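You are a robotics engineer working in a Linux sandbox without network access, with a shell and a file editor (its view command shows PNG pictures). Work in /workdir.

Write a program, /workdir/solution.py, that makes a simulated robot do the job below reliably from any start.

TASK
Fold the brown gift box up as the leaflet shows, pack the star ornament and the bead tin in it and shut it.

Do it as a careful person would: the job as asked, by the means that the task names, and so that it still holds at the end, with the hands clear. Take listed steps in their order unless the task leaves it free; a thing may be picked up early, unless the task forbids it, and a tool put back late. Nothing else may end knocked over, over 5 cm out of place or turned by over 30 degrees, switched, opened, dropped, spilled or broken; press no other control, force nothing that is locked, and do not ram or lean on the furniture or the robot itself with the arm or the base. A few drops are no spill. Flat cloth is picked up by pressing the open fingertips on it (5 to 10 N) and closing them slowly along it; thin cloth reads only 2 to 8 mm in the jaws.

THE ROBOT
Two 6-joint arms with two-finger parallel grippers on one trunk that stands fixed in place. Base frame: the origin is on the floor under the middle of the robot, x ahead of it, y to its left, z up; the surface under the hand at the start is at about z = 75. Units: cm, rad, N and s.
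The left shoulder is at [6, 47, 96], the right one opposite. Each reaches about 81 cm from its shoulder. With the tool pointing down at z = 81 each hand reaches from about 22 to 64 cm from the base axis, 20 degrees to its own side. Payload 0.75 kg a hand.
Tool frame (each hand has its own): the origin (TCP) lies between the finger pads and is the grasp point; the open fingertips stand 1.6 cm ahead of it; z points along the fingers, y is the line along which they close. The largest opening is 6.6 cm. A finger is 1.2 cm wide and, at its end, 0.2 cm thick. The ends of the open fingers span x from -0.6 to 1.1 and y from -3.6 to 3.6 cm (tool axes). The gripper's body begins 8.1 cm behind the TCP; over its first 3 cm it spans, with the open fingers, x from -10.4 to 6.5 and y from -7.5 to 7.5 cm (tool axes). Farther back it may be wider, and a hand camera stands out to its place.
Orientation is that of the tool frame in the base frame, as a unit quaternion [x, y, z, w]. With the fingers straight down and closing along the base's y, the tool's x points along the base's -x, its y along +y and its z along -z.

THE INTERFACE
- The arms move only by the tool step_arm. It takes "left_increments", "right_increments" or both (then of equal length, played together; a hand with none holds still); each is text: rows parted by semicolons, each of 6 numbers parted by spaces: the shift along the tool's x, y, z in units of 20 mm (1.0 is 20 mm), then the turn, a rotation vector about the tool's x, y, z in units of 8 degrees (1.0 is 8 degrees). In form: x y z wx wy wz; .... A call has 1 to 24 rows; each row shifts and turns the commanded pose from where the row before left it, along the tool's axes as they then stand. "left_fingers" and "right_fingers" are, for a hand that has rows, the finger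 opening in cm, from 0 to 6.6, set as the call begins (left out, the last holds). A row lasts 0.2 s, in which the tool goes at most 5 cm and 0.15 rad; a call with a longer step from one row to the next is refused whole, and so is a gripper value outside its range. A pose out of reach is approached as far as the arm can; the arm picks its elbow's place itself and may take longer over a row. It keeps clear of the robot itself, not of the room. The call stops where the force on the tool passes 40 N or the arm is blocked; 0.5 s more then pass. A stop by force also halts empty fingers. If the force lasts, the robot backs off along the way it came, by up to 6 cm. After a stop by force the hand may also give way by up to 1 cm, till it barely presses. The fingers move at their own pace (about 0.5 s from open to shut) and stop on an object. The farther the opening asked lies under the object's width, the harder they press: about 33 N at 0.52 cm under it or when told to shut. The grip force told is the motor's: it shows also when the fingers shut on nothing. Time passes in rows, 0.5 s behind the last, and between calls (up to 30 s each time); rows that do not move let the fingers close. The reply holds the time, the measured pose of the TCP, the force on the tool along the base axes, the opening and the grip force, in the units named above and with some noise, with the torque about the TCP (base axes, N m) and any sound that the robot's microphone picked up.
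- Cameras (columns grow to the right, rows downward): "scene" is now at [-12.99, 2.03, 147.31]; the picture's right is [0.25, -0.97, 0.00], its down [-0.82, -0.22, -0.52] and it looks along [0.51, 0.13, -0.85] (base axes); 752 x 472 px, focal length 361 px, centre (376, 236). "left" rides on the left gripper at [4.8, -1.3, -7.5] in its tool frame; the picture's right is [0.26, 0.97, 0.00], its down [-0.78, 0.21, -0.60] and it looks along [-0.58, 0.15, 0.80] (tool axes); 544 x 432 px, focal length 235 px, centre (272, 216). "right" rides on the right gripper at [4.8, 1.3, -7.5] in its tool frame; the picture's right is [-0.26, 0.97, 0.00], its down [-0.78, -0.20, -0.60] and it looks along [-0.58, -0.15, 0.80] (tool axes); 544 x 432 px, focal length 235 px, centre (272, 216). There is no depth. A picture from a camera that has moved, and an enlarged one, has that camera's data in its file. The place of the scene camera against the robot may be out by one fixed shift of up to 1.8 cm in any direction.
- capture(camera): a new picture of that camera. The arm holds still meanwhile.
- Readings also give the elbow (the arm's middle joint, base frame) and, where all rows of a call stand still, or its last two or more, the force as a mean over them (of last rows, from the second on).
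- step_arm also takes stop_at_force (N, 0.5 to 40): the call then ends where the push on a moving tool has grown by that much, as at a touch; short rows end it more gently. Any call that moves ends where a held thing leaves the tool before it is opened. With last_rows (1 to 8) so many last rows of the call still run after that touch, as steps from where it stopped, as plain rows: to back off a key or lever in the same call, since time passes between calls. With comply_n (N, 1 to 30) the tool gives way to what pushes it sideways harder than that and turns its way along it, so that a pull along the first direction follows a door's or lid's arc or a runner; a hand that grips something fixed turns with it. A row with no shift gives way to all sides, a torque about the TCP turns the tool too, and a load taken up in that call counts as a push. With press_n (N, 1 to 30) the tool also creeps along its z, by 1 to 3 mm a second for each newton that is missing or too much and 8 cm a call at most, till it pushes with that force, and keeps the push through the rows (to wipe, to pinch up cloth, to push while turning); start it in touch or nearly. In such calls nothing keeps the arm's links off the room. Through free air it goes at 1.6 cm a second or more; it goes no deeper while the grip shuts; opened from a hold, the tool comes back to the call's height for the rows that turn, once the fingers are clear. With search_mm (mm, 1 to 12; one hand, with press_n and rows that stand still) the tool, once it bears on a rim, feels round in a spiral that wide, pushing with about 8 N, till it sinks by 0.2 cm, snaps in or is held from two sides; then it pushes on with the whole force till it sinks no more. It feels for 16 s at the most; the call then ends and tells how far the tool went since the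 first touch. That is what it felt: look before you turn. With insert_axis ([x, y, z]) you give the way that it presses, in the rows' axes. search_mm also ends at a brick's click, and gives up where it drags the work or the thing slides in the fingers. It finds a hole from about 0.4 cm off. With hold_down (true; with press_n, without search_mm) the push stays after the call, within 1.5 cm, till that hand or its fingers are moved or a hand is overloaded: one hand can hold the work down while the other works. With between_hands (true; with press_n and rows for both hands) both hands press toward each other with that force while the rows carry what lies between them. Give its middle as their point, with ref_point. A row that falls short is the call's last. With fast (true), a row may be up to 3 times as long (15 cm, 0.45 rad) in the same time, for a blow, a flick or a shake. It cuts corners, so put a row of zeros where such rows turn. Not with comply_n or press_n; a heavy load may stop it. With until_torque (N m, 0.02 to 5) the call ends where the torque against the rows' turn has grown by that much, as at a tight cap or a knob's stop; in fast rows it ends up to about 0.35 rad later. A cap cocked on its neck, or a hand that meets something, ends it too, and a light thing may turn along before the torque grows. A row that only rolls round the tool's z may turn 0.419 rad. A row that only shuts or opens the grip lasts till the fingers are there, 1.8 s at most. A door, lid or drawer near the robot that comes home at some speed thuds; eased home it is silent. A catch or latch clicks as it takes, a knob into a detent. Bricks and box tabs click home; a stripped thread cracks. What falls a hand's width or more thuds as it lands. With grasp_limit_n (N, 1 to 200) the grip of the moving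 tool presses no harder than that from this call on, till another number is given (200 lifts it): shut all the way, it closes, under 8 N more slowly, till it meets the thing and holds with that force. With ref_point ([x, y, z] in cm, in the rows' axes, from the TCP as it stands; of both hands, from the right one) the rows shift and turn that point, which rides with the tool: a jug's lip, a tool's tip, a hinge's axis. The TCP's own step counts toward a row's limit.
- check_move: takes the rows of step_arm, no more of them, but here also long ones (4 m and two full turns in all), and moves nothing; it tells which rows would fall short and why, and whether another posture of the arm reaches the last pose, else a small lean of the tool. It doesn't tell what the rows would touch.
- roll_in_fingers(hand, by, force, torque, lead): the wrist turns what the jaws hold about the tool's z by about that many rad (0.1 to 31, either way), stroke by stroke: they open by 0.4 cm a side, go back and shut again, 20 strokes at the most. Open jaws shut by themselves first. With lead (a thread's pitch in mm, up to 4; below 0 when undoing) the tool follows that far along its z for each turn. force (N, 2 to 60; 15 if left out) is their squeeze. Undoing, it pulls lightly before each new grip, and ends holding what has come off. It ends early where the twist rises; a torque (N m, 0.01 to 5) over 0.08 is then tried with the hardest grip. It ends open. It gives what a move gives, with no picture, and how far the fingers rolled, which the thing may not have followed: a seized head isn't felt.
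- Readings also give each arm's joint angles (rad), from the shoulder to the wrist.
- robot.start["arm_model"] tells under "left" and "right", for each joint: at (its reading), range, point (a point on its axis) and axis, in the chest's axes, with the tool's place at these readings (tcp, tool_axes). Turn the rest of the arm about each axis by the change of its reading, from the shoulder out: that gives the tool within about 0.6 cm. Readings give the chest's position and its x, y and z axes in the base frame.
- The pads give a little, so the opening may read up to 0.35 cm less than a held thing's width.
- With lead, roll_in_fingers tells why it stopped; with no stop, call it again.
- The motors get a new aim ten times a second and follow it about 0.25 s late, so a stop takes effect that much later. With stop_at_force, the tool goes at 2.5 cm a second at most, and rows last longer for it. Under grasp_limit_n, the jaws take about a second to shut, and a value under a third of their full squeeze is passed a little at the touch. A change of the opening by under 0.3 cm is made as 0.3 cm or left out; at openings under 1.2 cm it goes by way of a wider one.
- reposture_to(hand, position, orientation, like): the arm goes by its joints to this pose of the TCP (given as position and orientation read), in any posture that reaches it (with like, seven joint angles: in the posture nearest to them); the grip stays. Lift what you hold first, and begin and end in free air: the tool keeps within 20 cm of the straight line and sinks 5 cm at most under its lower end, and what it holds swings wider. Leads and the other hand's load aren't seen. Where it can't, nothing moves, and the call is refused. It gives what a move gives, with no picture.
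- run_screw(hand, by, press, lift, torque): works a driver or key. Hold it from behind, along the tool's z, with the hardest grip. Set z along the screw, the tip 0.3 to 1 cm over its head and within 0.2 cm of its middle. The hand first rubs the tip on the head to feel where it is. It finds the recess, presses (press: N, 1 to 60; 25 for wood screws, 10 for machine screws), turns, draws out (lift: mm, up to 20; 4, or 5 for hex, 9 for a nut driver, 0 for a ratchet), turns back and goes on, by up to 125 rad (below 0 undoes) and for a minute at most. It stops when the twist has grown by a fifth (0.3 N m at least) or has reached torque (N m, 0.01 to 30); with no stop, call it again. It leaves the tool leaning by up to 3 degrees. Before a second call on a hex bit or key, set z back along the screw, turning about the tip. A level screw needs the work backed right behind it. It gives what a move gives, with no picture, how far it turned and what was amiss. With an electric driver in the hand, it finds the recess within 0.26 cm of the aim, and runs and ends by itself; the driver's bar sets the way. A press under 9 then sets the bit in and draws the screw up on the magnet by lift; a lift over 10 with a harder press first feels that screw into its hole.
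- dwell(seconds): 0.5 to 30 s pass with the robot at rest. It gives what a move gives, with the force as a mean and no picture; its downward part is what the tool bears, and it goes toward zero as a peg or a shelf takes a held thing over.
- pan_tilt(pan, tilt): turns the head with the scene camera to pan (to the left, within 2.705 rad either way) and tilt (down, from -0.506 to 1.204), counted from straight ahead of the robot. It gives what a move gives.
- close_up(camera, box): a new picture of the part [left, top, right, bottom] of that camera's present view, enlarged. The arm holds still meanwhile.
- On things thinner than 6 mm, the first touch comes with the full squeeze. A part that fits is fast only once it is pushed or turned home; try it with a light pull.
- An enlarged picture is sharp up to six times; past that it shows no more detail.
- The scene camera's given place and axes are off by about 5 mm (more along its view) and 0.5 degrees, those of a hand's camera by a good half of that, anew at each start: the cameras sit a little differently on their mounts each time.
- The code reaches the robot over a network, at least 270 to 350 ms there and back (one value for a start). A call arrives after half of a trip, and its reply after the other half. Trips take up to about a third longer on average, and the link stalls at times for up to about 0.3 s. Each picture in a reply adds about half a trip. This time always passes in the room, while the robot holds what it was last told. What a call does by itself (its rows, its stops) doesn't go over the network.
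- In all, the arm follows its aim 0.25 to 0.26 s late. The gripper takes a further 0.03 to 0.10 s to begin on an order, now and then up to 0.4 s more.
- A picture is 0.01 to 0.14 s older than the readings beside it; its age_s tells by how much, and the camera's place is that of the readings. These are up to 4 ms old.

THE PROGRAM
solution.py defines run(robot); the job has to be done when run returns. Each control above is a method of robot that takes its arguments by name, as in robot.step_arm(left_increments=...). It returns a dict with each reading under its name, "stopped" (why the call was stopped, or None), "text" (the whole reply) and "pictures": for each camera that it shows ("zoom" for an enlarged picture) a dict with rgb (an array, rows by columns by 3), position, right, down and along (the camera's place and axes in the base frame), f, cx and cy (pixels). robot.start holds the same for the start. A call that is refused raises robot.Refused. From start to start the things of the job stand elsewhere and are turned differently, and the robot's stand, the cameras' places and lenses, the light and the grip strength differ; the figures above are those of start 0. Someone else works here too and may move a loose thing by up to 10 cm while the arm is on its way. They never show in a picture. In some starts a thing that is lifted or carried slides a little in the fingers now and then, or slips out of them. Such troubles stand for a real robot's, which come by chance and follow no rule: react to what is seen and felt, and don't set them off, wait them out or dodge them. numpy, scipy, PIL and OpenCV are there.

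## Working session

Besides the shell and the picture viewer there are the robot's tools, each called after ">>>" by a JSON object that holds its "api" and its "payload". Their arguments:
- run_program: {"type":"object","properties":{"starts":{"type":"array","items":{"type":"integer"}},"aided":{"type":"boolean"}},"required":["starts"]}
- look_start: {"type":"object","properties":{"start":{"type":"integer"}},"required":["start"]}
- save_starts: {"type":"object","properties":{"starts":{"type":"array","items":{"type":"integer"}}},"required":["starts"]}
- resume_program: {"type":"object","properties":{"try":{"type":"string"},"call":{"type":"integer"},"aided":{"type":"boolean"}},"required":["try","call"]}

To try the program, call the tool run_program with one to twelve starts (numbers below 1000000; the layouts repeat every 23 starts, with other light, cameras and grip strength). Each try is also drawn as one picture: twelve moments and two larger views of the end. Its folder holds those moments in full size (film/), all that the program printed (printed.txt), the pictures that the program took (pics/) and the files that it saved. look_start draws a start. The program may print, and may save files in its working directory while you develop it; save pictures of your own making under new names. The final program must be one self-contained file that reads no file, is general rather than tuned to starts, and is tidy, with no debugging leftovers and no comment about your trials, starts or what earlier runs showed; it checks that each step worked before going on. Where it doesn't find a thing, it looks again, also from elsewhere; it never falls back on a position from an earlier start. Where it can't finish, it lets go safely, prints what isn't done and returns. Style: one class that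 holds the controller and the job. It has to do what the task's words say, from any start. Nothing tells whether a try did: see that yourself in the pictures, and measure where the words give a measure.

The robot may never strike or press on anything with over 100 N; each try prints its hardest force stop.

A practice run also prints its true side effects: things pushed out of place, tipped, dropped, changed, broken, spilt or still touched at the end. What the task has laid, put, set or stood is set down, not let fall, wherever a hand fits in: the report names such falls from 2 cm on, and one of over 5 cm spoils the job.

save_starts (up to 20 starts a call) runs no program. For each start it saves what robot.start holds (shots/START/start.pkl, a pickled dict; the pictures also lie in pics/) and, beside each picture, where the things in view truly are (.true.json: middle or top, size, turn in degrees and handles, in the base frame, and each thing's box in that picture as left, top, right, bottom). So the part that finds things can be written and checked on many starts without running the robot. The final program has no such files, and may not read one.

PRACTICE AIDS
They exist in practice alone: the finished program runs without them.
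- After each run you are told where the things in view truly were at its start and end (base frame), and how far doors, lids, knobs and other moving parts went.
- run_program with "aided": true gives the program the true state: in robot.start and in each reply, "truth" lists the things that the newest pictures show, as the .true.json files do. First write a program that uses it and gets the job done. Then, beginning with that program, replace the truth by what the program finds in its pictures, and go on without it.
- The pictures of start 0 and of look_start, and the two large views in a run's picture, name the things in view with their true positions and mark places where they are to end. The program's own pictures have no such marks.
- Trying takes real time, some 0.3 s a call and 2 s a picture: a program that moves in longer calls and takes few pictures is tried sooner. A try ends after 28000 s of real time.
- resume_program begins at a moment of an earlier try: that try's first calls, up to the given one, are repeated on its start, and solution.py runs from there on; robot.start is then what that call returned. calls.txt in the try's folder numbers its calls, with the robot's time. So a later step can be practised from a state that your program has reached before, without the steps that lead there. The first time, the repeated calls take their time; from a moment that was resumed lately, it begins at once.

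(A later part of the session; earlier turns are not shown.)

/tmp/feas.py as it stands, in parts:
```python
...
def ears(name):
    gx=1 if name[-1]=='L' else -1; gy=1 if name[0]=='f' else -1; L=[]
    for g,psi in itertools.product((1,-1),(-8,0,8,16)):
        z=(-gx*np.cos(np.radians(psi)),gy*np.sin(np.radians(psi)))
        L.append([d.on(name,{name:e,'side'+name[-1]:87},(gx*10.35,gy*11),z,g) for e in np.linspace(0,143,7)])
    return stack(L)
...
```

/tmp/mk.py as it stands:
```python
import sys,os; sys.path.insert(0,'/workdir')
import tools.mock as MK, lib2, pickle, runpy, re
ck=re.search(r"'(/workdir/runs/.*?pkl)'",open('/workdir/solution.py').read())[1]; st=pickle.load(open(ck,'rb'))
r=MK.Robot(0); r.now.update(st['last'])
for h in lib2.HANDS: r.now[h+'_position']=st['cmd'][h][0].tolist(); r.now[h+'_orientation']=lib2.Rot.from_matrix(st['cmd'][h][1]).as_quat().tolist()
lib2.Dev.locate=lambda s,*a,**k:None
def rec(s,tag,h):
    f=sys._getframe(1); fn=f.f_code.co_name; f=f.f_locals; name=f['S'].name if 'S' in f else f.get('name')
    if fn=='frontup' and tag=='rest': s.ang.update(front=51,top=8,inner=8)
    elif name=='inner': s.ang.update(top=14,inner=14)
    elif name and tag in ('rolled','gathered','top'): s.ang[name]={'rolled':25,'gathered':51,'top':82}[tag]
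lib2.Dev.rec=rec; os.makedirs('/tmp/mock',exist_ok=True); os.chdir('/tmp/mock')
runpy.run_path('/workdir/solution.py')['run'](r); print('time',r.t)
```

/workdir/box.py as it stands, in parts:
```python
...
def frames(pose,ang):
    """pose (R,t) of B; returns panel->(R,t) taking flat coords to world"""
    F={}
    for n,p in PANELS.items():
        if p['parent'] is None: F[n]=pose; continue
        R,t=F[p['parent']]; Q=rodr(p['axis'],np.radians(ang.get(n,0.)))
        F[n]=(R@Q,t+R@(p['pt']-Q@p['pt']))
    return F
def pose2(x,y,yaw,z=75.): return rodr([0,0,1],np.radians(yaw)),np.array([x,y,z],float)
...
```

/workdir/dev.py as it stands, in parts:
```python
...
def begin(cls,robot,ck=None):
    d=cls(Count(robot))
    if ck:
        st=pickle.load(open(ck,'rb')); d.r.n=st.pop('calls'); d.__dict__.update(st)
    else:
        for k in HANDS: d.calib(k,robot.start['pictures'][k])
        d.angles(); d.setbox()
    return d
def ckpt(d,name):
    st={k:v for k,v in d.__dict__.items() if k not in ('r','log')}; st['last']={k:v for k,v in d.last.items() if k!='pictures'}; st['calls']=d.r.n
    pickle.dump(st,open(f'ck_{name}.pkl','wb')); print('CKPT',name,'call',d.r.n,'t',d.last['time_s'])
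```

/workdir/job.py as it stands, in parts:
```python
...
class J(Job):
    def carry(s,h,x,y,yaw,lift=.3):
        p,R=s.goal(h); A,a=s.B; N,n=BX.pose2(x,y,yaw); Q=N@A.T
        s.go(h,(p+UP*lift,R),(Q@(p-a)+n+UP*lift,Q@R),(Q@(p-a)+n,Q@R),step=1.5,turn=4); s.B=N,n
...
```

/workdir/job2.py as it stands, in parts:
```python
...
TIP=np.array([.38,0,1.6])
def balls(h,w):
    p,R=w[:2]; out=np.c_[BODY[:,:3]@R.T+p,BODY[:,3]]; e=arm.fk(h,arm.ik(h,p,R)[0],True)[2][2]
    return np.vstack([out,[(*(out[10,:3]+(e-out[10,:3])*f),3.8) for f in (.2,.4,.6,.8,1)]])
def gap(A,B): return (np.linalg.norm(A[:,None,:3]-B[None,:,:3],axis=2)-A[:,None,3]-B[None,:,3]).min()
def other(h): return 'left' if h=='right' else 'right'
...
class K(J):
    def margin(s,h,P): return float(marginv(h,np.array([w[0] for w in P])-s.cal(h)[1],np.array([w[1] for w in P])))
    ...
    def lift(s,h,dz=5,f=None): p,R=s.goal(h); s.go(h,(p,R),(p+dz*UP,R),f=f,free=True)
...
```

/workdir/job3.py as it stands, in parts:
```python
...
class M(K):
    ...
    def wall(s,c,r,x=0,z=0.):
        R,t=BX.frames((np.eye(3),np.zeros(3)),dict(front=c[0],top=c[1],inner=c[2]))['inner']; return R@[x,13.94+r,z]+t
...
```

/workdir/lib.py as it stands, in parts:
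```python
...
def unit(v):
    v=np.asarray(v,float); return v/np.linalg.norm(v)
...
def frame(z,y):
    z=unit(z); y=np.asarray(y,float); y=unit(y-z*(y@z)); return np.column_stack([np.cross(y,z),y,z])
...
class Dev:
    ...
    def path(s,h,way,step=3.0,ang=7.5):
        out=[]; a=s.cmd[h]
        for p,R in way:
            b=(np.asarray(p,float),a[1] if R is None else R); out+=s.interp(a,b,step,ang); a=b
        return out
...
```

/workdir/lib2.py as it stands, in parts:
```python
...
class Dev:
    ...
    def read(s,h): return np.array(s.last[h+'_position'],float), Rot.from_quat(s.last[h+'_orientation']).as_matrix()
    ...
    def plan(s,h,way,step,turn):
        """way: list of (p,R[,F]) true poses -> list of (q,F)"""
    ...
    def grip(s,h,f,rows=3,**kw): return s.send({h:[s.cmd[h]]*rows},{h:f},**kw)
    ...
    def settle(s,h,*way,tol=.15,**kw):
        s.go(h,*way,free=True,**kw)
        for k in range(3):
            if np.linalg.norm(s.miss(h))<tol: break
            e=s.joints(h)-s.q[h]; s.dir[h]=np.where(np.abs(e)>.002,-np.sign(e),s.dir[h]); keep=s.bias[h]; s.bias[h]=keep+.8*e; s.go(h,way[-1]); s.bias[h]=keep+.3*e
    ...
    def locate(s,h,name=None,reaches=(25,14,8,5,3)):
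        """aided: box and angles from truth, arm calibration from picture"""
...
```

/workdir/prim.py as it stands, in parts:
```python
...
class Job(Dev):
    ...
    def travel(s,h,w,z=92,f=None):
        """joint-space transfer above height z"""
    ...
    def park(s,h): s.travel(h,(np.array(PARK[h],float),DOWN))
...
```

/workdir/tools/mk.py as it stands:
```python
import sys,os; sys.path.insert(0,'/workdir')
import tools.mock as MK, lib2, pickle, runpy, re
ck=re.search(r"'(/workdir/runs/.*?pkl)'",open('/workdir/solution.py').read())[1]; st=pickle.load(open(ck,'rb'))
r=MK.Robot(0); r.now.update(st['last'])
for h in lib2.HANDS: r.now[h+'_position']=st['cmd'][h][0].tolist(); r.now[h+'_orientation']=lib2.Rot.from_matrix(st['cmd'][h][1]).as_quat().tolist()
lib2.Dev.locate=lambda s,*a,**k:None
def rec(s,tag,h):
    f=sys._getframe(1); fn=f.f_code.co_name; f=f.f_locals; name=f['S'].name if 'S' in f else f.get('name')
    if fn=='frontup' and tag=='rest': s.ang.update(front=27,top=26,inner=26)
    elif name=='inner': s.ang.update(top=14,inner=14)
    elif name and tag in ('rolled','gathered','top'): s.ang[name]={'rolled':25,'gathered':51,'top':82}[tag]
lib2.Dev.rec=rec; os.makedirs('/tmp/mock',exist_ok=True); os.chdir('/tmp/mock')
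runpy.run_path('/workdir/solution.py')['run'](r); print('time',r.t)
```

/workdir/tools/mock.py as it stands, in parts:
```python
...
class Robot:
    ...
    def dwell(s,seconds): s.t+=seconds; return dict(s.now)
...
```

View /workdir/m.png

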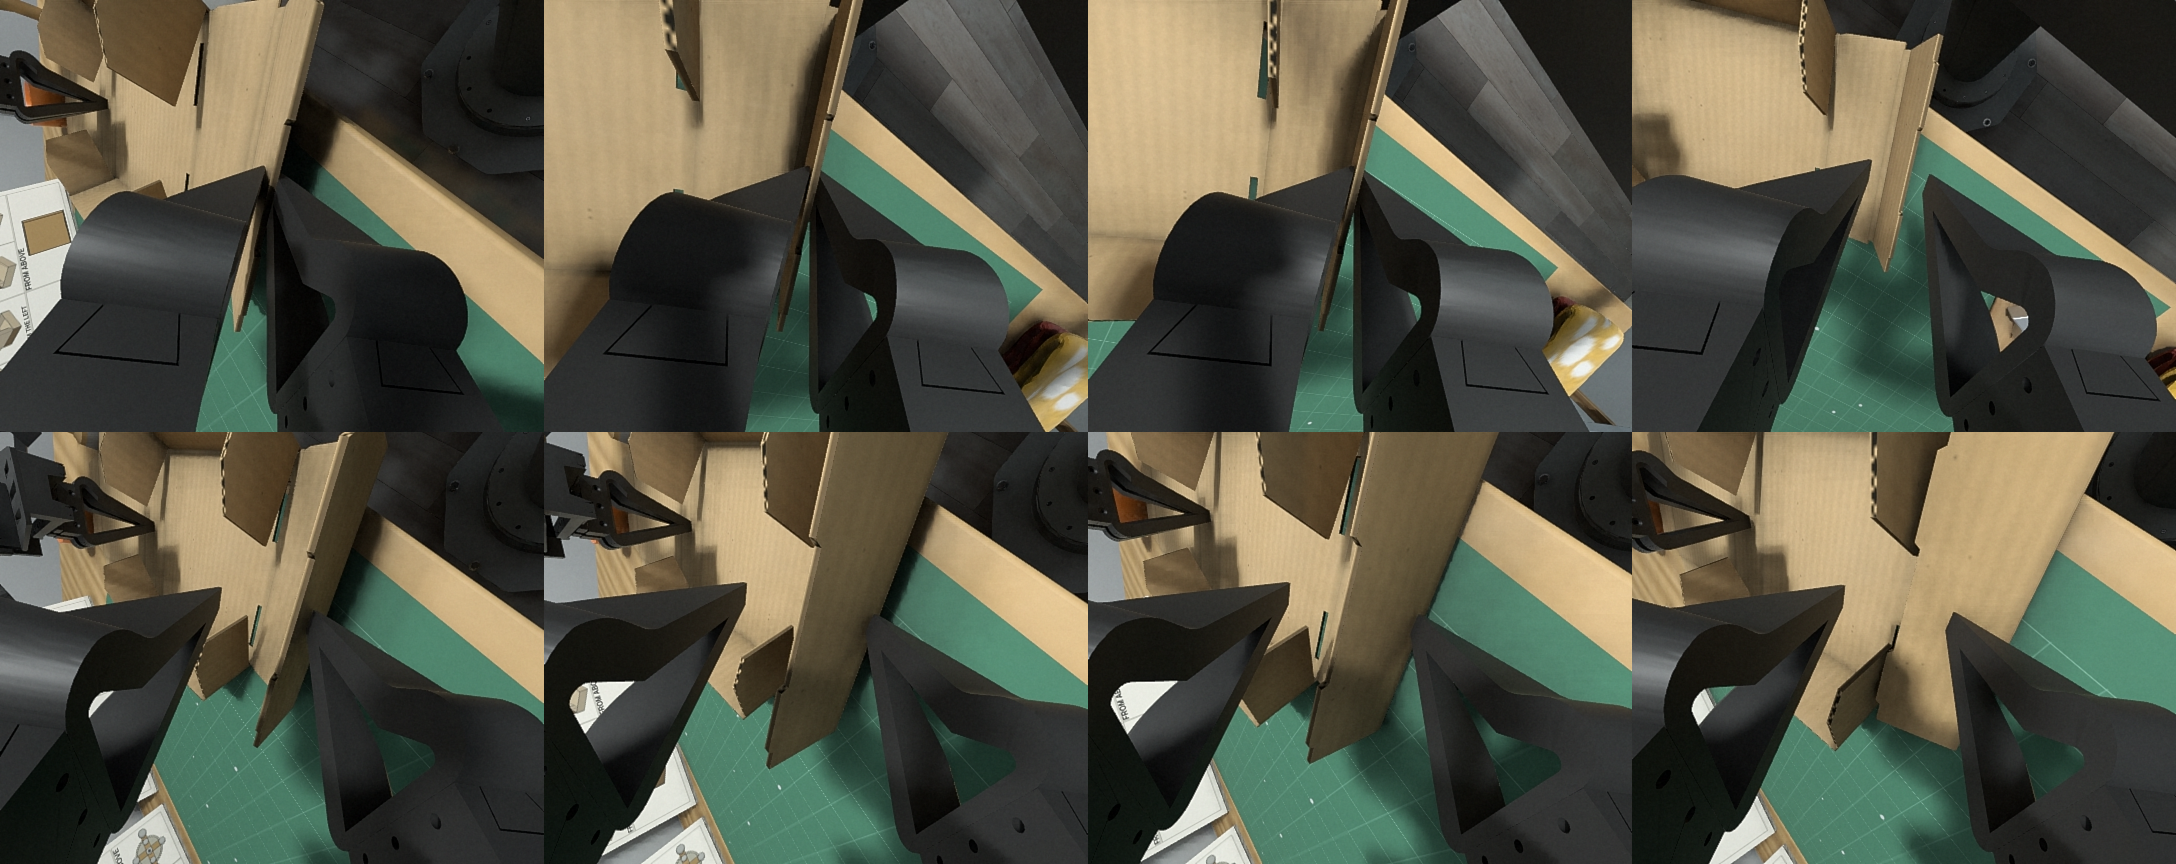

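```bash
cd /workdir
cat > job4.py <<'E'
from job3 import *
RECT={n:(p['poly'].min(0),p['poly'].max(0)) for n,p in BX.PANELS.items()}
def clearance(b,F,skip=()):
    m=99
    for n,(R,t) in F.items():
        if n in skip or (R[2,2]>.99 and t[2]<75.5 and t[2]>74.5): continue
        q=(b[:,:3]-t)@R; lo,hi=RECT[n]; d=np.c_[q[:,:2]-np.clip(q[:,:2],lo,hi),q[:,2]-.15]
        m=min(m,(np.linalg.norm(d,axis=1)-b[:,3]-.15).min())
    return m
class N(M):
    def holder(s,h,avoid,spots,F=8):
        best=None; Fr=BX.frames(s.B,s.ang)
        for i,(x,y) in enumerate(spots):
            p=s.W([x,y,.3]); d=unit((arm.SH[h]-p)*[1,1,0])
            for lean,turn,yaw in itertools.product((0,15,25,35),(-50,-25,0,25,50),range(0,360,45)):
                if lean==0 and turn: continue
                e=rot(UP,turn)@d; R=rot(np.cross(UP,e),lean)@frame(-UP,rot(UP,yaw)@e); w=(p-R@TIP,R)
                m=s.margin(h,[w,(w[0]+4*UP,R)])
                if m<0: continue
                b=balls(h,w); low=(b[:11,2]-b[:11,3]).min()-75; c=clearance(b,Fr)
                cost=i*.5+lean/40+30*max(0,.15-m)+.2*abs(s.ik(h,*w)[0][5])+max(0,3-gap(b,avoid))+max(0,4-low)+2*max(0,1.2-c)
                if best is None or cost<best[0]: best=cost,w,(x,y,lean,turn,yaw,m,gap(b,avoid),low,c)
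        print('holder',h,np.array(best[2])); p,R=best[1]
        s.travel(h,(p+7*UP,R),f=0,z=88); s.locate(h)
        s.go(h,(p+.6*UP,R),(p,R),(p,R,(0,0,-F)),step=1.5)
    def frontup(s,pose,h='left',r=3.2,tot=106,up=48):
        c0=[s.ang[k] for k in ('front','top','inner')]; best=None; B0=s.B
        A=[(0,t,a-t) for a,t in zip(np.linspace(45,tot,5),(8,14,18,19,19))]; B=[(a,15,tot-15-a) for a in np.linspace(0,up,5)[1:]]; C=A+B
        for g,phi,x in itertools.product((1,-1),range(-30,31,5),(-1,0,1)):
            f=lambda c,r=r,F=(0,0,0),g=g,phi=phi,x=x:s.at(s.wall(c,r,x,.15),rot([1,0,0],max(sum(c),45)-90)@rot([0,1,0],phi)@frame(-UP,[0,g,0]),TIP,F)
            s.B=B0; P=[f(c0,8),f(c0),f(A[0]),f(A[1]),f(A[2])]; s.B=BX.pose2(*pose); Q=[f(c) for c in C[2:]]
            m=s.margin(h,P+Q); cost=abs(phi)/20+abs(x)/5+30*max(0,.12-m)+.3*abs(s.ik(h,*P[0][:2])[0][5])
            if best is None or cost<best[0]: best=cost,m,f,(g,phi,x),Q
        _,m,f,info,Q=best; print('frontup',m,info); s.B=B0
        s.travel(h,f(c0,8),f=2.2,z=86); s.locate(h)
        s.settle(h,f(c0,5.8)); s.go(h,f(c0),step=1.5); s.grip(h,0,3,grasp_limit_n=200); s.rec('held',h)
        s.go(h,*[f(c) for c in A[:3]],step=1); s.carry(h,*pose,lift=.1); s.rec('carried',h)
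        s.go(h,*[f(c,F=(0,0,-3)) for c in A[3:]],step=1)
        s.holder(other(h),np.vstack([balls(h,w) for w in Q+[s.at([0,7.8,2],DOWN,TIP)]]),[(0,0),(0,-2),(0,-4),(0,-11)],12); s.rec('curled',h)
        s.go(h,*[f(c,F=np.array([0,-np.sin(np.radians(c[0])),np.cos(np.radians(c[0]))])*5) for c in B],step=1); s.r.dwell(seconds=2.5); s.rec('top',h)
        e=(24,10,46); s.go(h,f(e),step=1); s.go(h,f(e),f(e),f(e,8),f=2.5,free=True); s.rec('rest',h)
    def roll(s,h='left',r=3.7):
        c0=[s.ang[k] for k in ('front','top','inner')]; best=None; a=c0[0]
        steps=[(c0,45,2,0,0),((a+8,14,60),45,3,2,0),((a+14,17,75),45,5,3,1),((a+17,18,92),45,5.2,3,3),((55,18,96),40,None,2,3),((70,18,98),30,None,1,3),((82,18,100),22,None,0,4),((88,20,112),14,None,0,4),((89,28,124),8,None,0,3),((89,50,115),3,None,0,2),((90,90,90),0,None,0,0)]
        for g,phi,x in itertools.product((1,-1),range(-30,31,10),(-3,0,3)):
            def f(c,lean,w,Fy=0,Fz=0,off=(0,0,0),g=g,phi=phi,x=x):
                P=s.wall(c,r,x)+off
                if w is None:
                    l=np.radians(lean); a=np.radians(c[0]); u=np.array([np.cos(l),-np.sin(l)]); n=np.array([np.sin(a),-np.cos(a)]); top=[8.15,.15]+5.11*np.array([np.cos(a),np.sin(a)])+.15*n
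                    w=min(6.2,(top-P[1:])@n/(n@u)) if lean<90-c[0] else (top-P[1:])@u
                return s.at(P,rot([1,0,0],-lean)@rot([0,1,0],phi)@frame(-UP,[0,g,0]),TIP-[0,g*w/2,0],(0,-Fy,-Fz)),w
            P=[f(*k)[0] for k in steps]; m=s.margin(h,P); cost=abs(phi)/20+abs(x)/5+30*max(0,.12-m)+.3*abs(s.ik(h,*P[0][:2])[0][5])
            if best is None or cost<best[0]: best=cost,m,f,(g,phi,x)
        _,m,f,info=best; print('roll',m,info)
        s.travel(h,f(c0,45,2,off=(0,4,2))[0],f=2,z=86); s.locate(h)
        s.settle(h,f(c0,45,2,off=(0,1.2,0))[0])
        for k in steps[1:]:
            w,o=f(*k); s.go(h,w,f=o,step=1,turn=4,grasp_limit_n=200); s.rec('%s %.1f'%(np.round(k[0]),o),h)
        s.grip(h,0,3); s.rec('shut',h)
        s.go(h,f(*steps[-1][:3])[0],f=2.5,wait=2); s.lift(h,6); s.rec('rest',h)
E
cat > solution.py <<'E'
import sys; sys.path.insert(0,'/workdir')
from job4 import *
def run(robot):
    d=begin(N,robot,'/workdir/runs/036_start0/ck_inner.pkl')
    for k in HANDS: d.park(k)
    d.frontup((36,-7,15)); ckpt(d,'front')
    d.roll(); ckpt(d,'rolled')
E
sed -i 's/front=27,top=26,inner=26/front=22,top=10,inner=45/' tools/mk.py;  python tools/mk.py 2>&1| grep -v taken| tail -5
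```

```text
holder right [  0.   -11.     0.     0.   270.     0.53   3.96   7.6    2.39]
CKPT front call 214 t 408.4
roll 0.18925114475400878 (1, 10, 0)
CKPT rolled call 232 t 408.4
time 66.45
```

```bash
cd /workdir; sed -i 's/cost=i\*.5+lean/cost=(y<-8)*5+i*.3+lean/' job4.py; python tools/mk.py 2>&1| grep -v taken| tail -5
```

```text
holder right [  0.    -4.    25.    50.   135.     0.32   4.14   6.16   1.27]
CKPT front call 214 t 408.4
roll 0.18925114475400878 (1, 10, 0)
CKPT rolled call 232 t 408.4
time 66.65
```

>>> {"api": "resume_program", "payload": {"try": "036_start0", "call": 196, "aided": true}}

```text
start 0: the program ran to its end; ended at 491 s after 54 calls; force stops 0; side effects: gift box is still touched; gift box inner is still touched; picture: runs/039_start0/film.png
truly, at the start (base frame, cm): brown gift box middle [42.7, -3.7, 75.1], turned 168.0 degrees; star ornament middle [35.1, 19.8, 76.4], turned -58.0 degrees; brown gift box inside top [42.7, -3.9, 75.3], turned 168.0 degrees; bead tin middle [43.7, 23.2, 76.4], turned -68.0 degrees; brown gift box right back ear middle [30.6, -12.1, 75.1], turned to 0.0 degrees (shut 90.0, open 0.0); ornament board middle [39.5, 21.5, 75.3], turned -68.0 degrees; brown gift box right side middle [32.7, -1.6, 75.1], turned to -0.0 degrees (shut 90.0, open 0.0); brown gift box right front ear middle [35.0, 8.9, 75.1], turned to -0.0 degrees (shut 90.0, open 0.0); brown gift box back wall middle [40.5, -14.2, 75.1], turned to -0.0 degrees (shut 90.0, open 0.0); brown gift box inner wall middle [46.1, 12.4, 75.1], turned to 0.0 degrees (shut 90.0, open 0.0); brown gift box right lid wing middle [29.4, -22.6, 75.1], turned to 0.0 degrees (shut 90.0, open 0.0); brown gift box wall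 top middle [45.5, 9.6, 75.1], turned to -0.0 degrees (shut 90.0, open 0.0); brown gift box front wall middle [44.9, 6.8, 75.1], turned to -0.0 degrees (shut 90.0, open 0.0); folded yellow t-shirt middle [40.0, 41.5, 78.1], turned -89.0 degrees; brown gift box lid middle [38.4, -24.2, 75.1], turned to 0.0 degrees (shut 90.0, open 0.0); folded red t-shirt middle [41.0, 41.9, 76.0], turned -91.0 degrees
truly, at the end (base frame, cm): brown gift box middle [35.1, -7.3, 75.1], turned -166.0 degrees; star ornament middle [35.0, 20.0, 76.4], turned -60.0 degrees; brown gift box inside top [35.1, -7.4, 75.3], turned -166.0 degrees; bead tin middle [43.7, 23.2, 76.4], turned -70.0 degrees; brown gift box inner wall middle [33.4, -0.4, 81.8], turned to 69.0 degrees (shut 90.0, open 0.0); brown gift box wall top middle [32.8, 1.9, 80.5], turned to 9.8 degrees (shut 90.0, open 0.0); brown gift box back wall middle [37.6, -17.7, 75.1], turned to 0.1 degrees (shut 90.0, open 0.0); brown gift box right back ear middle [31.8, -16.4, 78.2], turned to 84.2 degrees (shut 90.0, open 0.0); brown gift box front wall middle [33.0, 1.2, 77.6], turned to 76.3 degrees (shut 90.0, open 0.0); brown gift box left back ear middle [42.3, -14.0, 78.2], turned to 81.7 degrees (shut 90.0, open 0.0); brown gift box left front ear middle [38.4, 1.5, 78.2], turned to 93.0 degrees (shut 90.0, open 0.0); brown gift box right front ear middle [28.0, -0.7, 78.2], turned to 86.2 degrees (shut 90.0, open 0.0); brown gift box right side middle [27.2, -9.2, 77.7], turned to 79.1 degrees (shut 90.0, open 0.0); brown gift box left side middle [43.0, -5.3, 77.7], turned to 78.5 degrees (shut 90.0, open 0.0); brown gift box lid middle [40.1, -27.6, 75.2], turned to -0.1 degrees (shut 90.0, open 0.0); brown gift box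 right lid wing middle [31.3, -30.1, 75.2], turned to 0.8 degrees (shut 90.0, open 0.0)
truly, parts that move: brown gift box right back ear turns from 90 (shut) to 0 (open) degrees: 0 at the start, 0 to 84.2 on the way, 84.2 at the end; brown gift box right side turns from 90 (shut) to 0 (open) degrees: -0 at the start, -0 to 88.1 on the way, 79.1 at the end; brown gift box right front ear turns from 90 (shut) to 0 (open) degrees: -0 at the start, -0 to 132.7 on the way, 86.2 at the end; brown gift box back wall turns from 90 (shut) to 0 (open) degrees: -0 at the start, -0 to 0.1 on the way, 0.1 at the end; brown gift box inner wall turns from 90 (shut) to 0 (open) degrees: 0 at the start, 0 to 102.8 on the way, 69 at the end; brown gift box right lid wing turns from 90 (shut) to 0 (open) degrees: 0 at the start, 0 to 0.8 on the way, 0.8 at the end; brown gift box wall top turns from 90 (shut) to 0 (open) degrees: -0 at the start, -2.3 to 23.1 on the way, 9.8 at the end; brown gift box front wall turns from 90 (shut) to 0 (open) degrees: -0 at the start, -0.7 to 91 on the way, 76.3 at the end
  1.35]
curled box [35.0, -7.1, 75.1] -166.0 0 top=18 inner=87 sideL=65 fearL=80 bearL=82 sideR=73 fearR=84 bearR=84 op 0.2 33.4 miss [ 0.23  0.23 -0.17]
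top box [35.0, -7.1, 75.1] -166.0 0 front=50 top=12 inner=45 sideL=65 fearL=80 bearL=82 sideR=73 fearR=84 bearR=84 op 0.2 33.1 miss [ 0.18 -0.15 -0.09]
rest box [34.9, -7.1, 75.1] -166.0 0 front=20 top=10 inner=49 sideL=65 fearL=80 bearL=82 sideR=73 fearR=84 bearR=84 op 2.5 0.1 miss [-0.47  0.21 -0.59]
CKPT front call 221 t 453.8
roll 0.18767782228218255 (1, 10, 0)
[28. 14. 60.] 3.0 box [34.9, -7.1, 75.1] -166.0 0 front=32 top=12 inner=59 sideL=65 fearL=80 bearL=82 sideR=73 fearR=84 bearR=84 op 2.96 0.0 miss [-0.05 -0.07  0.08]
[34. 17. 75.] 5.0 box [34.9, -7.1, 75.1] -166.0 0 front=35 top=16 inner=75 sideL=65 fearL=80 bearL=82 sideR=73 fearR=84 bearR=84 op 4.99 0.0 miss [ 0.04 -0.14  0.14]
[38. 18. 92.] 5.2 box [34.9, -7.1, 75.1] -166.0 0 front=36 top=20 inner=89 sideL=65 fearL=80 bearL=82 sideR=73 fearR=84 bearR=84 op 5.26 0.6 miss [ 0.03 -0.03  0.02]
[55 18 96] 3.7 box [34.9, -7.1, 75.1] -166.0 0 front=56 top=19 inner=91 sideL=70 fearL=114 bearL=82 sideR=74 fearR=106 bearR=84 op 3.74 2.2 miss [ 0.07  0.11 -0.09]
[70 18 98] 3.5 box [34.9, -7.1, 75.1] -166.0 0 front=72 top=17 inner=92 sideL=80 fearL=140 bearL=82 sideR=82 fearR=130 bearR=84 op 3.63 7.1 miss [0.12 0.2  0.06]
[ 82  18 100] 3.4 box [34.9, -7.1, 75.1] -166.0 0 front=85 top=15 inner=90 sideL=92 fearL=156 bearL=82 sideR=88 fearR=132 bearR=84 op 3.55 7.8 miss [0.18 0.19 0.39]
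[ 88  20 112] 2.8 box [35.0, -7.2, 75.1] -166.0 0 front=89 top=5 inner=97 sideL=92 fearL=157 bearL=82 sideR=80 fearR=89 bearR=84 op 3.39 18.4 miss [ 0.29 -0.04  1.39]
[ 89  28 124] 2.0 box [35.0, -7.2, 75.1] -166.0 0 front=91 top=-2 inner=102 sideL=92 fearL=157 bearL=82 sideR=80 fearR=92 bearR=84 op 3.28 28.6 miss [ 0.24 -0.48  2.27]
[ 89  50 115] 1.7 box [35.0, -7.2, 75.1] -166.0 0 front=91 inner=101 sideL=92 fearL=156 bearL=82 sideR=80 fearR=92 bearR=84 op 3.28 28.7 miss [ 0.26 -0.88  2.81]
[90 90 90] 1.0 box [35.0, -7.2, 75.1] -166.0 0 front=91 inner=100 sideL=92 fearL=156 bearL=82 sideR=80 fearR=92 bearR=84 op 3.28 28.4 miss [ 0.26 -1.31  3.46]
shut box [35.1, -7.3, 75.1] -166.0 0 front=91 inner=100 sideL=92 fearL=154 bearL=82 sideR=80 fearR=93 bearR=84 op 3.28 28.0 miss [ 0.28 -1.33  3.46]
rest box [35.1, -7.3, 75.1] -166.0 0 front=76 top=10 inner=69 sideL=78 fearL=93 bearL=82 sideR=79 fearR=86 bearR=84 op 2.46 0.1 miss [ 0.15 -0.02 -0.41]
CKPT rolled call 250 t 490.5
```

```bash
cd /workdir
python - <<'E'
s=open('/workdir/job4.py').read()
i=s.index("    def roll(s")
s=s[:i]+'''    def roll(s,h='left',r=3.7):
        c0=[s.ang[k] for k in ('front','top','inner')]; best=None; a0,t0,i0=c0
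        steps=[((50,t0,i0),45,1,0,0),((64,13,58),45,2,1,0),((76,15,68),42,None,2,1),((84,17,80),33,None,2,3),((87,18,92),24,None,0,4),((88,20,108),15,None,0,4),((89,28,122),8,None,0,3),((89,50,115),3,None,0,2),((90,90,90),0,None,0,0)]
        for g,phi,x in itertools.product((1,-1),range(-30,31,10),(-3,0,3)):
            tool=lambda lean,g=g,phi=phi:rot([1,0,0],-lean)@rot([0,1,0],phi)@frame(-UP,[0,g,0])
            def f(c,lean,w,Fy=0,Fz=0,off=(0,0,0),g=g,tool=tool,x=x):
                P=s.wall(c,r,x)+off
                if w is None:
                    l=np.radians(lean); a=np.radians(c[0]); u=np.array([np.cos(l),-np.sin(l)]); n=np.array([np.sin(a),-np.cos(a)]); top=[8.15,.15]+5.11*np.array([np.cos(a),np.sin(a)])+.15*n
                    w=min(6.2,(top-P[1:])@n/(n@u)) if lean<90-c[0] else (top-P[1:])@u
                return s.at(P,tool(lean),TIP-[0,g*w/2,0],(0,-Fy,-Fz)),w
            def e(a,F=0,d=0,tool=tool,x=x):
                u=np.array([0,np.cos(np.radians(a)),np.sin(np.radians(a))]); n=np.array([0,u[2],-u[1]])
                return s.at([x,8.15,.15]+(4.4+d)*u+.25*n,tool(45),TIP,-F*n)
            P=[e(12,0,3),e(12),e(50),e(86)]+[f(*k)[0] for k in steps]; m=s.margin(h,P); cost=abs(phi)/20+abs(x)/5+30*max(0,.12-m)+.3*abs(s.ik(h,*P[0][:2])[0][5])
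            if best is None or cost<best[0]: best=cost,m,f,e,(g,phi,x)
        _,m,f,e,info=best; print('roll',m,info)
        b=max(a0-8,9); p,R,_=e(b,0,4.5)
        s.travel(h,(p+3*UP,R),f=0,z=86); s.locate(h); s.settle(h,e(b,0,3.5),e(b,0,1.5)); s.go(h,e(b))
        s.go(h,*[e(a,F) for a,F in zip(np.linspace(a0,86,8),(1,4,5,5,5,5,5,5))],step=1); s.r.dwell(seconds=3); s.rec('up',h)
        s.go(h,e(70,3),e(55),e(40),e(40,0,3.5),free=True); s.rec('rest',h)
        s.settle(h,f(*steps[0],off=(0,1.5,0))[0],f=1)
        for k in steps:
            w,o=f(*k); s.go(h,w,f=o,step=1,turn=4,grasp_limit_n=200); s.rec('%s %.1f'%(np.round(k[0]),o),h)
        s.grip(h,0,3); s.rec('shut',h)
        s.go(h,f(*steps[-1][:3])[0],f=2.5,wait=2); s.lift(h,6); s.rec('rest',h)
'''
open('/workdir/job4.py','w').write(s)
E
cat > solution.py <<'E'
import sys; sys.path.insert(0,'/workdir')
from job4 import *
def run(robot):
    d=begin(N,robot,'/workdir/runs/039_start0/ck_front.pkl')
    d.roll(); ckpt(d,'rolled')
E
python tools/mk.py 2>&1| grep -v taken| tail -5
```

```text
roll 0.19391810705176915 (1, 10, 0)
CKPT rolled call 246 t 453.8
time 38.20000000000001
```

>>> {"api": "resume_program", "payload": {"try": "039_start0", "call": 221, "aided": true}}

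```text
start 0: the program ran to its end; ended at 498 s after 35 calls; force stops 0; side effects: gift box is still touched; gift box inner is still touched; picture: runs/040_start0/film.png
truly, at the start (base frame, cm): brown gift box middle [42.7, -3.7, 75.1], turned 168.0 degrees; star ornament middle [35.1, 19.8, 76.4], turned -58.0 degrees; brown gift box inside top [42.7, -3.9, 75.3], turned 168.0 degrees; bead tin middle [43.7, 23.2, 76.4], turned -68.0 degrees; brown gift box right back ear middle [30.6, -12.1, 75.1], turned to 0.0 degrees (shut 90.0, open 0.0); ornament board middle [39.5, 21.5, 75.3], turned -68.0 degrees; brown gift box right side middle [32.7, -1.6, 75.1], turned to -0.0 degrees (shut 90.0, open 0.0); brown gift box right front ear middle [35.0, 8.9, 75.1], turned to -0.0 degrees (shut 90.0, open 0.0); brown gift box back wall middle [40.5, -14.2, 75.1], turned to -0.0 degrees (shut 90.0, open 0.0); brown gift box inner wall middle [46.1, 12.4, 75.1], turned to 0.0 degrees (shut 90.0, open 0.0); brown gift box right lid wing middle [29.4, -22.6, 75.1], turned to 0.0 degrees (shut 90.0, open 0.0); brown gift box wall top middle [45.5, 9.6, 75.1], turned to -0.0 degrees (shut 90.0, open 0.0); brown gift box front wall middle [44.9, 6.8, 75.1], turned to -0.0 degrees (shut 90.0, open 0.0); folded yellow t-shirt middle [40.0, 41.5, 78.1], turned -89.0 degrees; brown gift box lid middle [38.4, -24.2, 75.1], turned to 0.0 degrees (shut 90.0, open 0.0); folded red t-shirt middle [41.0, 41.9, 76.0], turned -91.0 degrees
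truly, at the end (base frame, cm): brown gift box middle [35.3, -7.3, 75.1], turned -167.0 degrees; star ornament middle [35.1, 20.0, 76.4], turned -59.0 degrees; brown gift box inside top [35.3, -7.5, 75.3], turned -167.0 degrees; bead tin middle [43.7, 23.2, 76.4], turned -70.0 degrees; brown gift box inner wall middle [33.4, 0.8, 81.3], turned to 76.2 degrees (shut 90.0, open 0.0); brown gift box wall top middle [32.9, 3.0, 80.0], turned to 18.7 degrees (shut 90.0, open 0.0); brown gift box back wall middle [37.7, -17.8, 75.1], turned to 0.1 degrees (shut 90.0, open 0.0); brown gift box right back ear middle [31.9, -16.5, 78.2], turned to 84.2 degrees (shut 90.0, open 0.0); brown gift box front wall middle [33.1, 1.8, 77.4], turned to 61.7 degrees (shut 90.0, open 0.0); brown gift box left back ear middle [42.4, -14.1, 78.2], turned to 81.7 degrees (shut 90.0, open 0.0); brown gift box left front ear middle [38.6, 1.7, 78.2], turned to 85.1 degrees (shut 90.0, open 0.0); brown gift box right front ear middle [28.3, -0.6, 78.2], turned to 84.1 degrees (shut 90.0, open 0.0); brown gift box right side middle [27.3, -9.2, 77.7], turned to 79.0 degrees (shut 90.0, open 0.0); brown gift box left side middle [43.2, -5.5, 77.7], turned to 78.5 degrees (shut 90.0, open 0.0); brown gift box lid middle [40.0, -27.7, 75.2], turned to -0.1 degrees (shut 90.0, open 0.0); brown gift box right lid wing middle [31.2, -30.1, 75.2], turned to 0.8 degrees (shut 90.0, open 0.0)
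truly, parts that move: brown gift box right back ear turns from 90 (shut) to 0 (open) degrees: 0 at the start, 0 to 84.2 on the way, 84.2 at the end; brown gift box right side turns from 90 (shut) to 0 (open) degrees: -0 at the start, -0 to 83.6 on the way, 79 at the end; brown gift box right front ear turns from 90 (shut) to 0 (open) degrees: -0 at the start, -0 to 128.6 on the way, 84.1 at the end; brown gift box back wall turns from 90 (shut) to 0 (open) degrees: -0 at the start, -0 to 0.1 on the way, 0.1 at the end; brown gift box inner wall turns from 90 (shut) to 0 (open) degrees: 0 at the start, 0 to 87.3 on the way, 76.2 at the end; brown gift box right lid wing turns from 90 (shut) to 0 (open) degrees: 0 at the start, 0 to 0.8 on the way, 0.8 at the end; brown gift box wall top turns from 90 (shut) to 0 (open) degrees: -0 at the start, -0 to 26.3 on the way, 18.7 at the end; brown gift box front wall turns from 90 (shut) to 0 (open) degrees: -0 at the start, -0.7 to 93.6 on the way, 61.7 at the end
roll 0.19391810705176915 (1, 10, 0)
up box [35.3, -7.4, 75.1] -167.0 0 front=87 top=10 inner=48 sideL=66 fearL=95 bearL=82 sideR=73 fearR=90 bearR=84 op 0.0 25.4 miss [ 0.1  -0.44  0.48]
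rest box [35.3, -7.4, 75.1] -167.0 0 front=48 top=9 inner=48 sideL=66 fearL=81 bearL=82 sideR=73 fearR=84 bearR=84 op 0.0 25.8 miss [-0.07  0.07  0.15]
[50. 10. 49.] 1.0 box [35.3, -7.4, 75.1] -167.0 0 front=52 top=10 inner=48 sideL=66 fearL=81 bearL=82 sideR=73 fearR=84 bearR=84 op 1.01 0.1 miss [-0.12 -0.02 -0.23]
[64 13 58] 2.0 box [35.3, -7.4, 75.1] -167.0 0 front=64 top=12 inner=59 sideL=66 fearL=81 bearL=82 sideR=73 fearR=84 bearR=84 op 1.99 0.0 miss [-0.1  -0.08 -0.12]
[76 15 68] 4.1 box [35.3, -7.4, 75.1] -167.0 0 front=73 top=19 inner=77 sideL=68 fearL=107 bearL=82 sideR=73 fearR=96 bearR=84 op 3.98 0.1 miss [-0.07 -0.91  1.59]
[84 17 80] 3.8 box [35.3, -7.4, 75.1] -167.0 0 front=86 top=19 inner=76 sideL=74 fearL=128 bearL=82 sideR=77 fearR=116 bearR=84 op 3.51 0.1 miss [-0.05 -1.16  1.99]
[87 18 92] 3.5 box [35.3, -7.4, 75.1] -167.0 0 front=89 top=19 inner=76 sideL=77 fearL=133 bearL=82 sideR=79 fearR=120 bearR=84 op 3.51 0.1 miss [-0.02 -1.4   2.36]
[ 88  20 108] 3.0 box [35.3, -7.4, 75.1] -167.0 0 front=91 top=19 inner=75 sideL=79 fearL=138 bearL=82 sideR=80 fearR=124 bearR=84 op 2.85 0.0 miss [-0.   -1.66  2.73]
[ 89  28 122] 2.1 box [35.3, -7.4, 75.1] -167.0 0 front=94 top=19 inner=75 sideL=82 fearL=142 bearL=82 sideR=82 fearR=127 bearR=84 op 1.99 0.1 miss [-0.02 -2.03  3.22]
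[ 89  50 115] 1.7 box [35.3, -7.4, 75.1] -167.0 0 front=93 top=21 inner=73 sideL=82 fearL=143 bearL=82 sideR=82 fearR=127 bearR=84 op 1.56 0.0 miss [-0.02 -2.28  3.58]
[90 90 90] 1.0 box [35.3, -7.4, 75.1] -167.0 0 front=93 top=23 inner=72 sideL=83 fearL=143 bearL=82 sideR=83 fearR=128 bearR=84 op 0.86 0.0 miss [-0.01 -2.35  4.09]
shut box [35.3, -7.4, 75.1] -167.0 0 front=93 top=26 inner=68 sideL=84 fearL=144 bearL=82 sideR=84 fearR=129 bearR=84 op 0.0 25.6 miss [ 0.02 -2.03  3.98]
TEXT ["left hand out of reach, approached as far as the arm can: row 1 (row 1: the arm can't take that pose from this posture; short by 0.0 cm and 0.105 rad)"]
rest box [35.3, -7.3, 75.1] -167.0 0 front=62 top=19 inner=76 sideL=78 fearL=85 bearL=82 sideR=79 fearR=84 bearR=84 op 2.5 0.0 miss [-0.28  2.45 -5.02]
CKPT rolled call 256 t 496.9
```

```bash
cd /workdir; python - <<'E'
s=open('/workdir/job4.py').read()
s=s.replace("steps=[((50,t0,i0),45,1,0,0),((64,13,58),45,2,1,0),((76,15,68),42,None,2,1),((84,17,80),33,None,2,3),","steps=[((50,t0,i0),45,5.6,0,0),((64,13,58),42,5.6,1,0),((76,15,66),36,5.6,2,1),((83,17,76),28,5,2,3),")
s=s.replace("off=(0,1.5,0))[0],f=1)","off=(0,1.5,0))[0],f=5.6)")
open('/workdir/job4.py','w').write(s)
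E
python tools/mk.py 2>&1| grep -v taken| tail -5
```

```text
roll 0.20199515406442708 (1, 10, 0)
CKPT rolled call 246 t 453.8
time 37.60000000000001
```

>>> {"api": "resume_program", "payload": {"try": "039_start0", "call": 221, "aided": true}}

```text
start 0: the program ran to its end; ended at 499 s after 37 calls; force stops 0; side effects: gift box is still touched; gift box inner is still touched; picture: runs/041_start0/film.png
truly, at the start (base frame, cm): brown gift box middle [42.7, -3.7, 75.1], turned 168.0 degrees; star ornament middle [35.1, 19.8, 76.4], turned -58.0 degrees; brown gift box inside top [42.7, -3.9, 75.3], turned 168.0 degrees; bead tin middle [43.7, 23.2, 76.4], turned -68.0 degrees; brown gift box right back ear middle [30.6, -12.1, 75.1], turned to 0.0 degrees (shut 90.0, open 0.0); ornament board middle [39.5, 21.5, 75.3], turned -68.0 degrees; brown gift box right side middle [32.7, -1.6, 75.1], turned to -0.0 degrees (shut 90.0, open 0.0); brown gift box right front ear middle [35.0, 8.9, 75.1], turned to -0.0 degrees (shut 90.0, open 0.0); brown gift box back wall middle [40.5, -14.2, 75.1], turned to -0.0 degrees (shut 90.0, open 0.0); brown gift box inner wall middle [46.1, 12.4, 75.1], turned to 0.0 degrees (shut 90.0, open 0.0); brown gift box right lid wing middle [29.4, -22.6, 75.1], turned to 0.0 degrees (shut 90.0, open 0.0); brown gift box wall top middle [45.5, 9.6, 75.1], turned to -0.0 degrees (shut 90.0, open 0.0); brown gift box front wall middle [44.9, 6.8, 75.1], turned to -0.0 degrees (shut 90.0, open 0.0); folded yellow t-shirt middle [40.0, 41.5, 78.1], turned -89.0 degrees; brown gift box lid middle [38.4, -24.2, 75.1], turned to 0.0 degrees (shut 90.0, open 0.0); folded red t-shirt middle [41.0, 41.9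, 76.0], turned -91.0 degrees
truly, at the end (base frame, cm): brown gift box middle [35.3, -7.4, 75.1], turned -167.0 degrees; star ornament middle [35.0, 20.0, 76.4], turned -60.0 degrees; brown gift box inside top [35.4, -7.6, 75.3], turned -167.0 degrees; bead tin middle [43.7, 23.2, 76.4], turned -70.0 degrees; brown gift box inner wall middle [33.8, -0.8, 81.7], turned to 62.1 degrees (shut 90.0, open 0.0); brown gift box wall top middle [33.3, 1.5, 80.5], turned to 20.2 degrees (shut 90.0, open 0.0); brown gift box back wall middle [37.7, -17.9, 75.1], turned to 0.2 degrees (shut 90.0, open 0.0); brown gift box front wall middle [33.4, 1.0, 77.7], turned to 77.8 degrees (shut 90.0, open 0.0); brown gift box right back ear middle [31.1, -16.7, 78.7], turned to 84.2 degrees (shut 90.0, open 0.0); brown gift box left front ear middle [39.7, 1.1, 78.7], turned to 99.2 degrees (shut 90.0, open 0.0); brown gift box left back ear middle [43.3, -14.1, 78.7], turned to 81.7 degrees (shut 90.0, open 0.0); brown gift box right front ear middle [27.7, -1.6, 78.7], turned to 98.8 degrees (shut 90.0, open 0.0); brown gift box right side middle [26.8, -9.4, 77.5], turned to 64.1 degrees (shut 90.0, open 0.0); brown gift box left side middle [43.9, -5.5, 77.4], turned to 63.6 degrees (shut 90.0, open 0.0); brown gift box lid middle [40.0, -27.8, 75.2], turned to -0.1 degrees (shut 90.0, open 0.0); brown gift box right lid wing middle [31.2, -30.2, 75.2], turned to 0.8 degrees (shut 90.0, open 0.0)
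truly, parts that move: brown gift box right back ear turns from 90 (shut) to 0 (open) degrees: 0 at the start, 0 to 84.2 on the way, 84.2 at the end; brown gift box right side turns from 90 (shut) to 0 (open) degrees: -0 at the start, -0 to 76.7 on the way, 64.1 at the end; brown gift box right front ear turns from 90 (shut) to 0 (open) degrees: -0 at the start, -0 to 153.4 on the way, 98.8 at the end; brown gift box back wall turns from 90 (shut) to 0 (open) degrees: -0 at the start, -0 to 0.2 on the way, 0.2 at the end; brown gift box inner wall turns from 90 (shut) to 0 (open) degrees: 0 at the start, 0 to 67.1 on the way, 62.1 at the end; brown gift box right lid wing turns from 90 (shut) to 0 (open) degrees: 0 at the start, 0 to 0.8 on the way, 0.8 at the end; brown gift box wall top turns from 90 (shut) to 0 (open) degrees: -0 at the start, -0 to 34.1 on the way, 20.2 at the end; brown gift box front wall turns from 90 (shut) to 0 (open) degrees: -0 at the start, -0 to 104.5 on the way, 77.8 at the end
roll 0.20199515406442708 (1, 10, 0)
up box [35.3, -7.4, 75.1] -167.0 0 front=84 top=10 inner=48 sideL=66 fearL=91 bearL=82 sideR=73 fearR=88 bearR=84 op 0.0 26.0 miss [ 0.1  -0.25  0.18]
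rest box [35.3, -7.4, 75.1] -167.0 0 front=46 top=10 inner=48 sideL=66 fearL=81 bearL=82 sideR=73 fearR=84 bearR=84 op 0.0 25.8 miss [-0.02  0.11  0.12]
[50. 10. 49.] 5.6 box [35.3, -7.4, 75.1] -167.0 0 front=50 top=10 inner=49 sideL=66 fearL=81 bearL=82 sideR=73 fearR=84 bearR=84 op 5.58 0.0 miss [ 0.02  0.16 -0.14]
[64 13 58] 5.6 box [35.3, -7.4, 75.1] -167.0 0 front=65 top=12 inner=56 sideL=66 fearL=81 bearL=82 sideR=73 fearR=84 bearR=84 op 5.58 0.1 miss [ 0.17  0.22 -0.19]
[76 15 66] 5.6 box [35.3, -7.4, 75.1] -167.0 0 front=78 top=14 inner=63 sideL=66 fearL=90 bearL=82 sideR=73 fearR=85 bearR=84 op 5.62 0.0 miss [ 0.21  0.15 -0.15]
[83 17 76] 5.0 box [35.3, -7.4, 75.1] -167.0 0 front=90 top=13 inner=63 sideL=69 fearL=110 bearL=82 sideR=74 fearR=101 bearR=84 op 5.07 2.2 miss [ 0.24 -0.21  0.26]
[87 18 92] 3.5 box [35.3, -7.4, 75.1] -167.0 0 front=95 top=18 inner=60 sideL=72 fearL=119 bearL=82 sideR=76 fearR=109 bearR=84 op 3.59 3.8 miss [ 0.26 -0.02  1.14]
[ 88  20 108] 3.0 box [35.3, -7.4, 75.1] -167.0 0 front=95 top=18 inner=62 sideL=74 fearL=122 bearL=82 sideR=77 fearR=112 bearR=84 op 3.28 9.2 miss [ 0.29 -0.37  2.06]
[ 89  28 122] 2.1 box [35.3, -7.4, 75.1] -167.0 0 front=99 top=15 inner=66 sideL=75 fearL=132 bearL=82 sideR=74 fearR=136 bearR=84 op 2.77 22.0 miss [ 0.3  -1.01  2.83]
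[ 89  50 115] 1.7 box [35.3, -7.4, 75.1] -167.0 0 front=99 top=15 inner=67 sideL=75 fearL=133 bearL=82 sideR=74 fearR=136 bearR=84 op 2.42 24.2 miss [ 0.32 -1.37  3.44]
[90 90 90] 1.0 box [35.3, -7.4, 75.1] -167.0 0 front=100 top=22 inner=59 sideL=75 fearL=140 bearL=82 sideR=74 fearR=140 bearR=84 op 1.44 16.5 miss [ 0.42 -1.59  4.07]
shut box [35.3, -7.5, 75.1] -167.0 0 front=104 top=32 inner=46 sideL=71 fearL=153 bearL=82 sideR=71 fearR=153 bearR=84 op 0.0 25.5 miss [ 0.5  -1.68  3.99]
rest box [35.3, -7.4, 75.1] -167.0 0 front=78 top=20 inner=62 sideL=64 fearL=100 bearL=82 sideR=64 fearR=99 bearR=84 op 2.5 0.1 miss [ 0.22  0.09 -0.81]
CKPT rolled call 258 t 498.7
```

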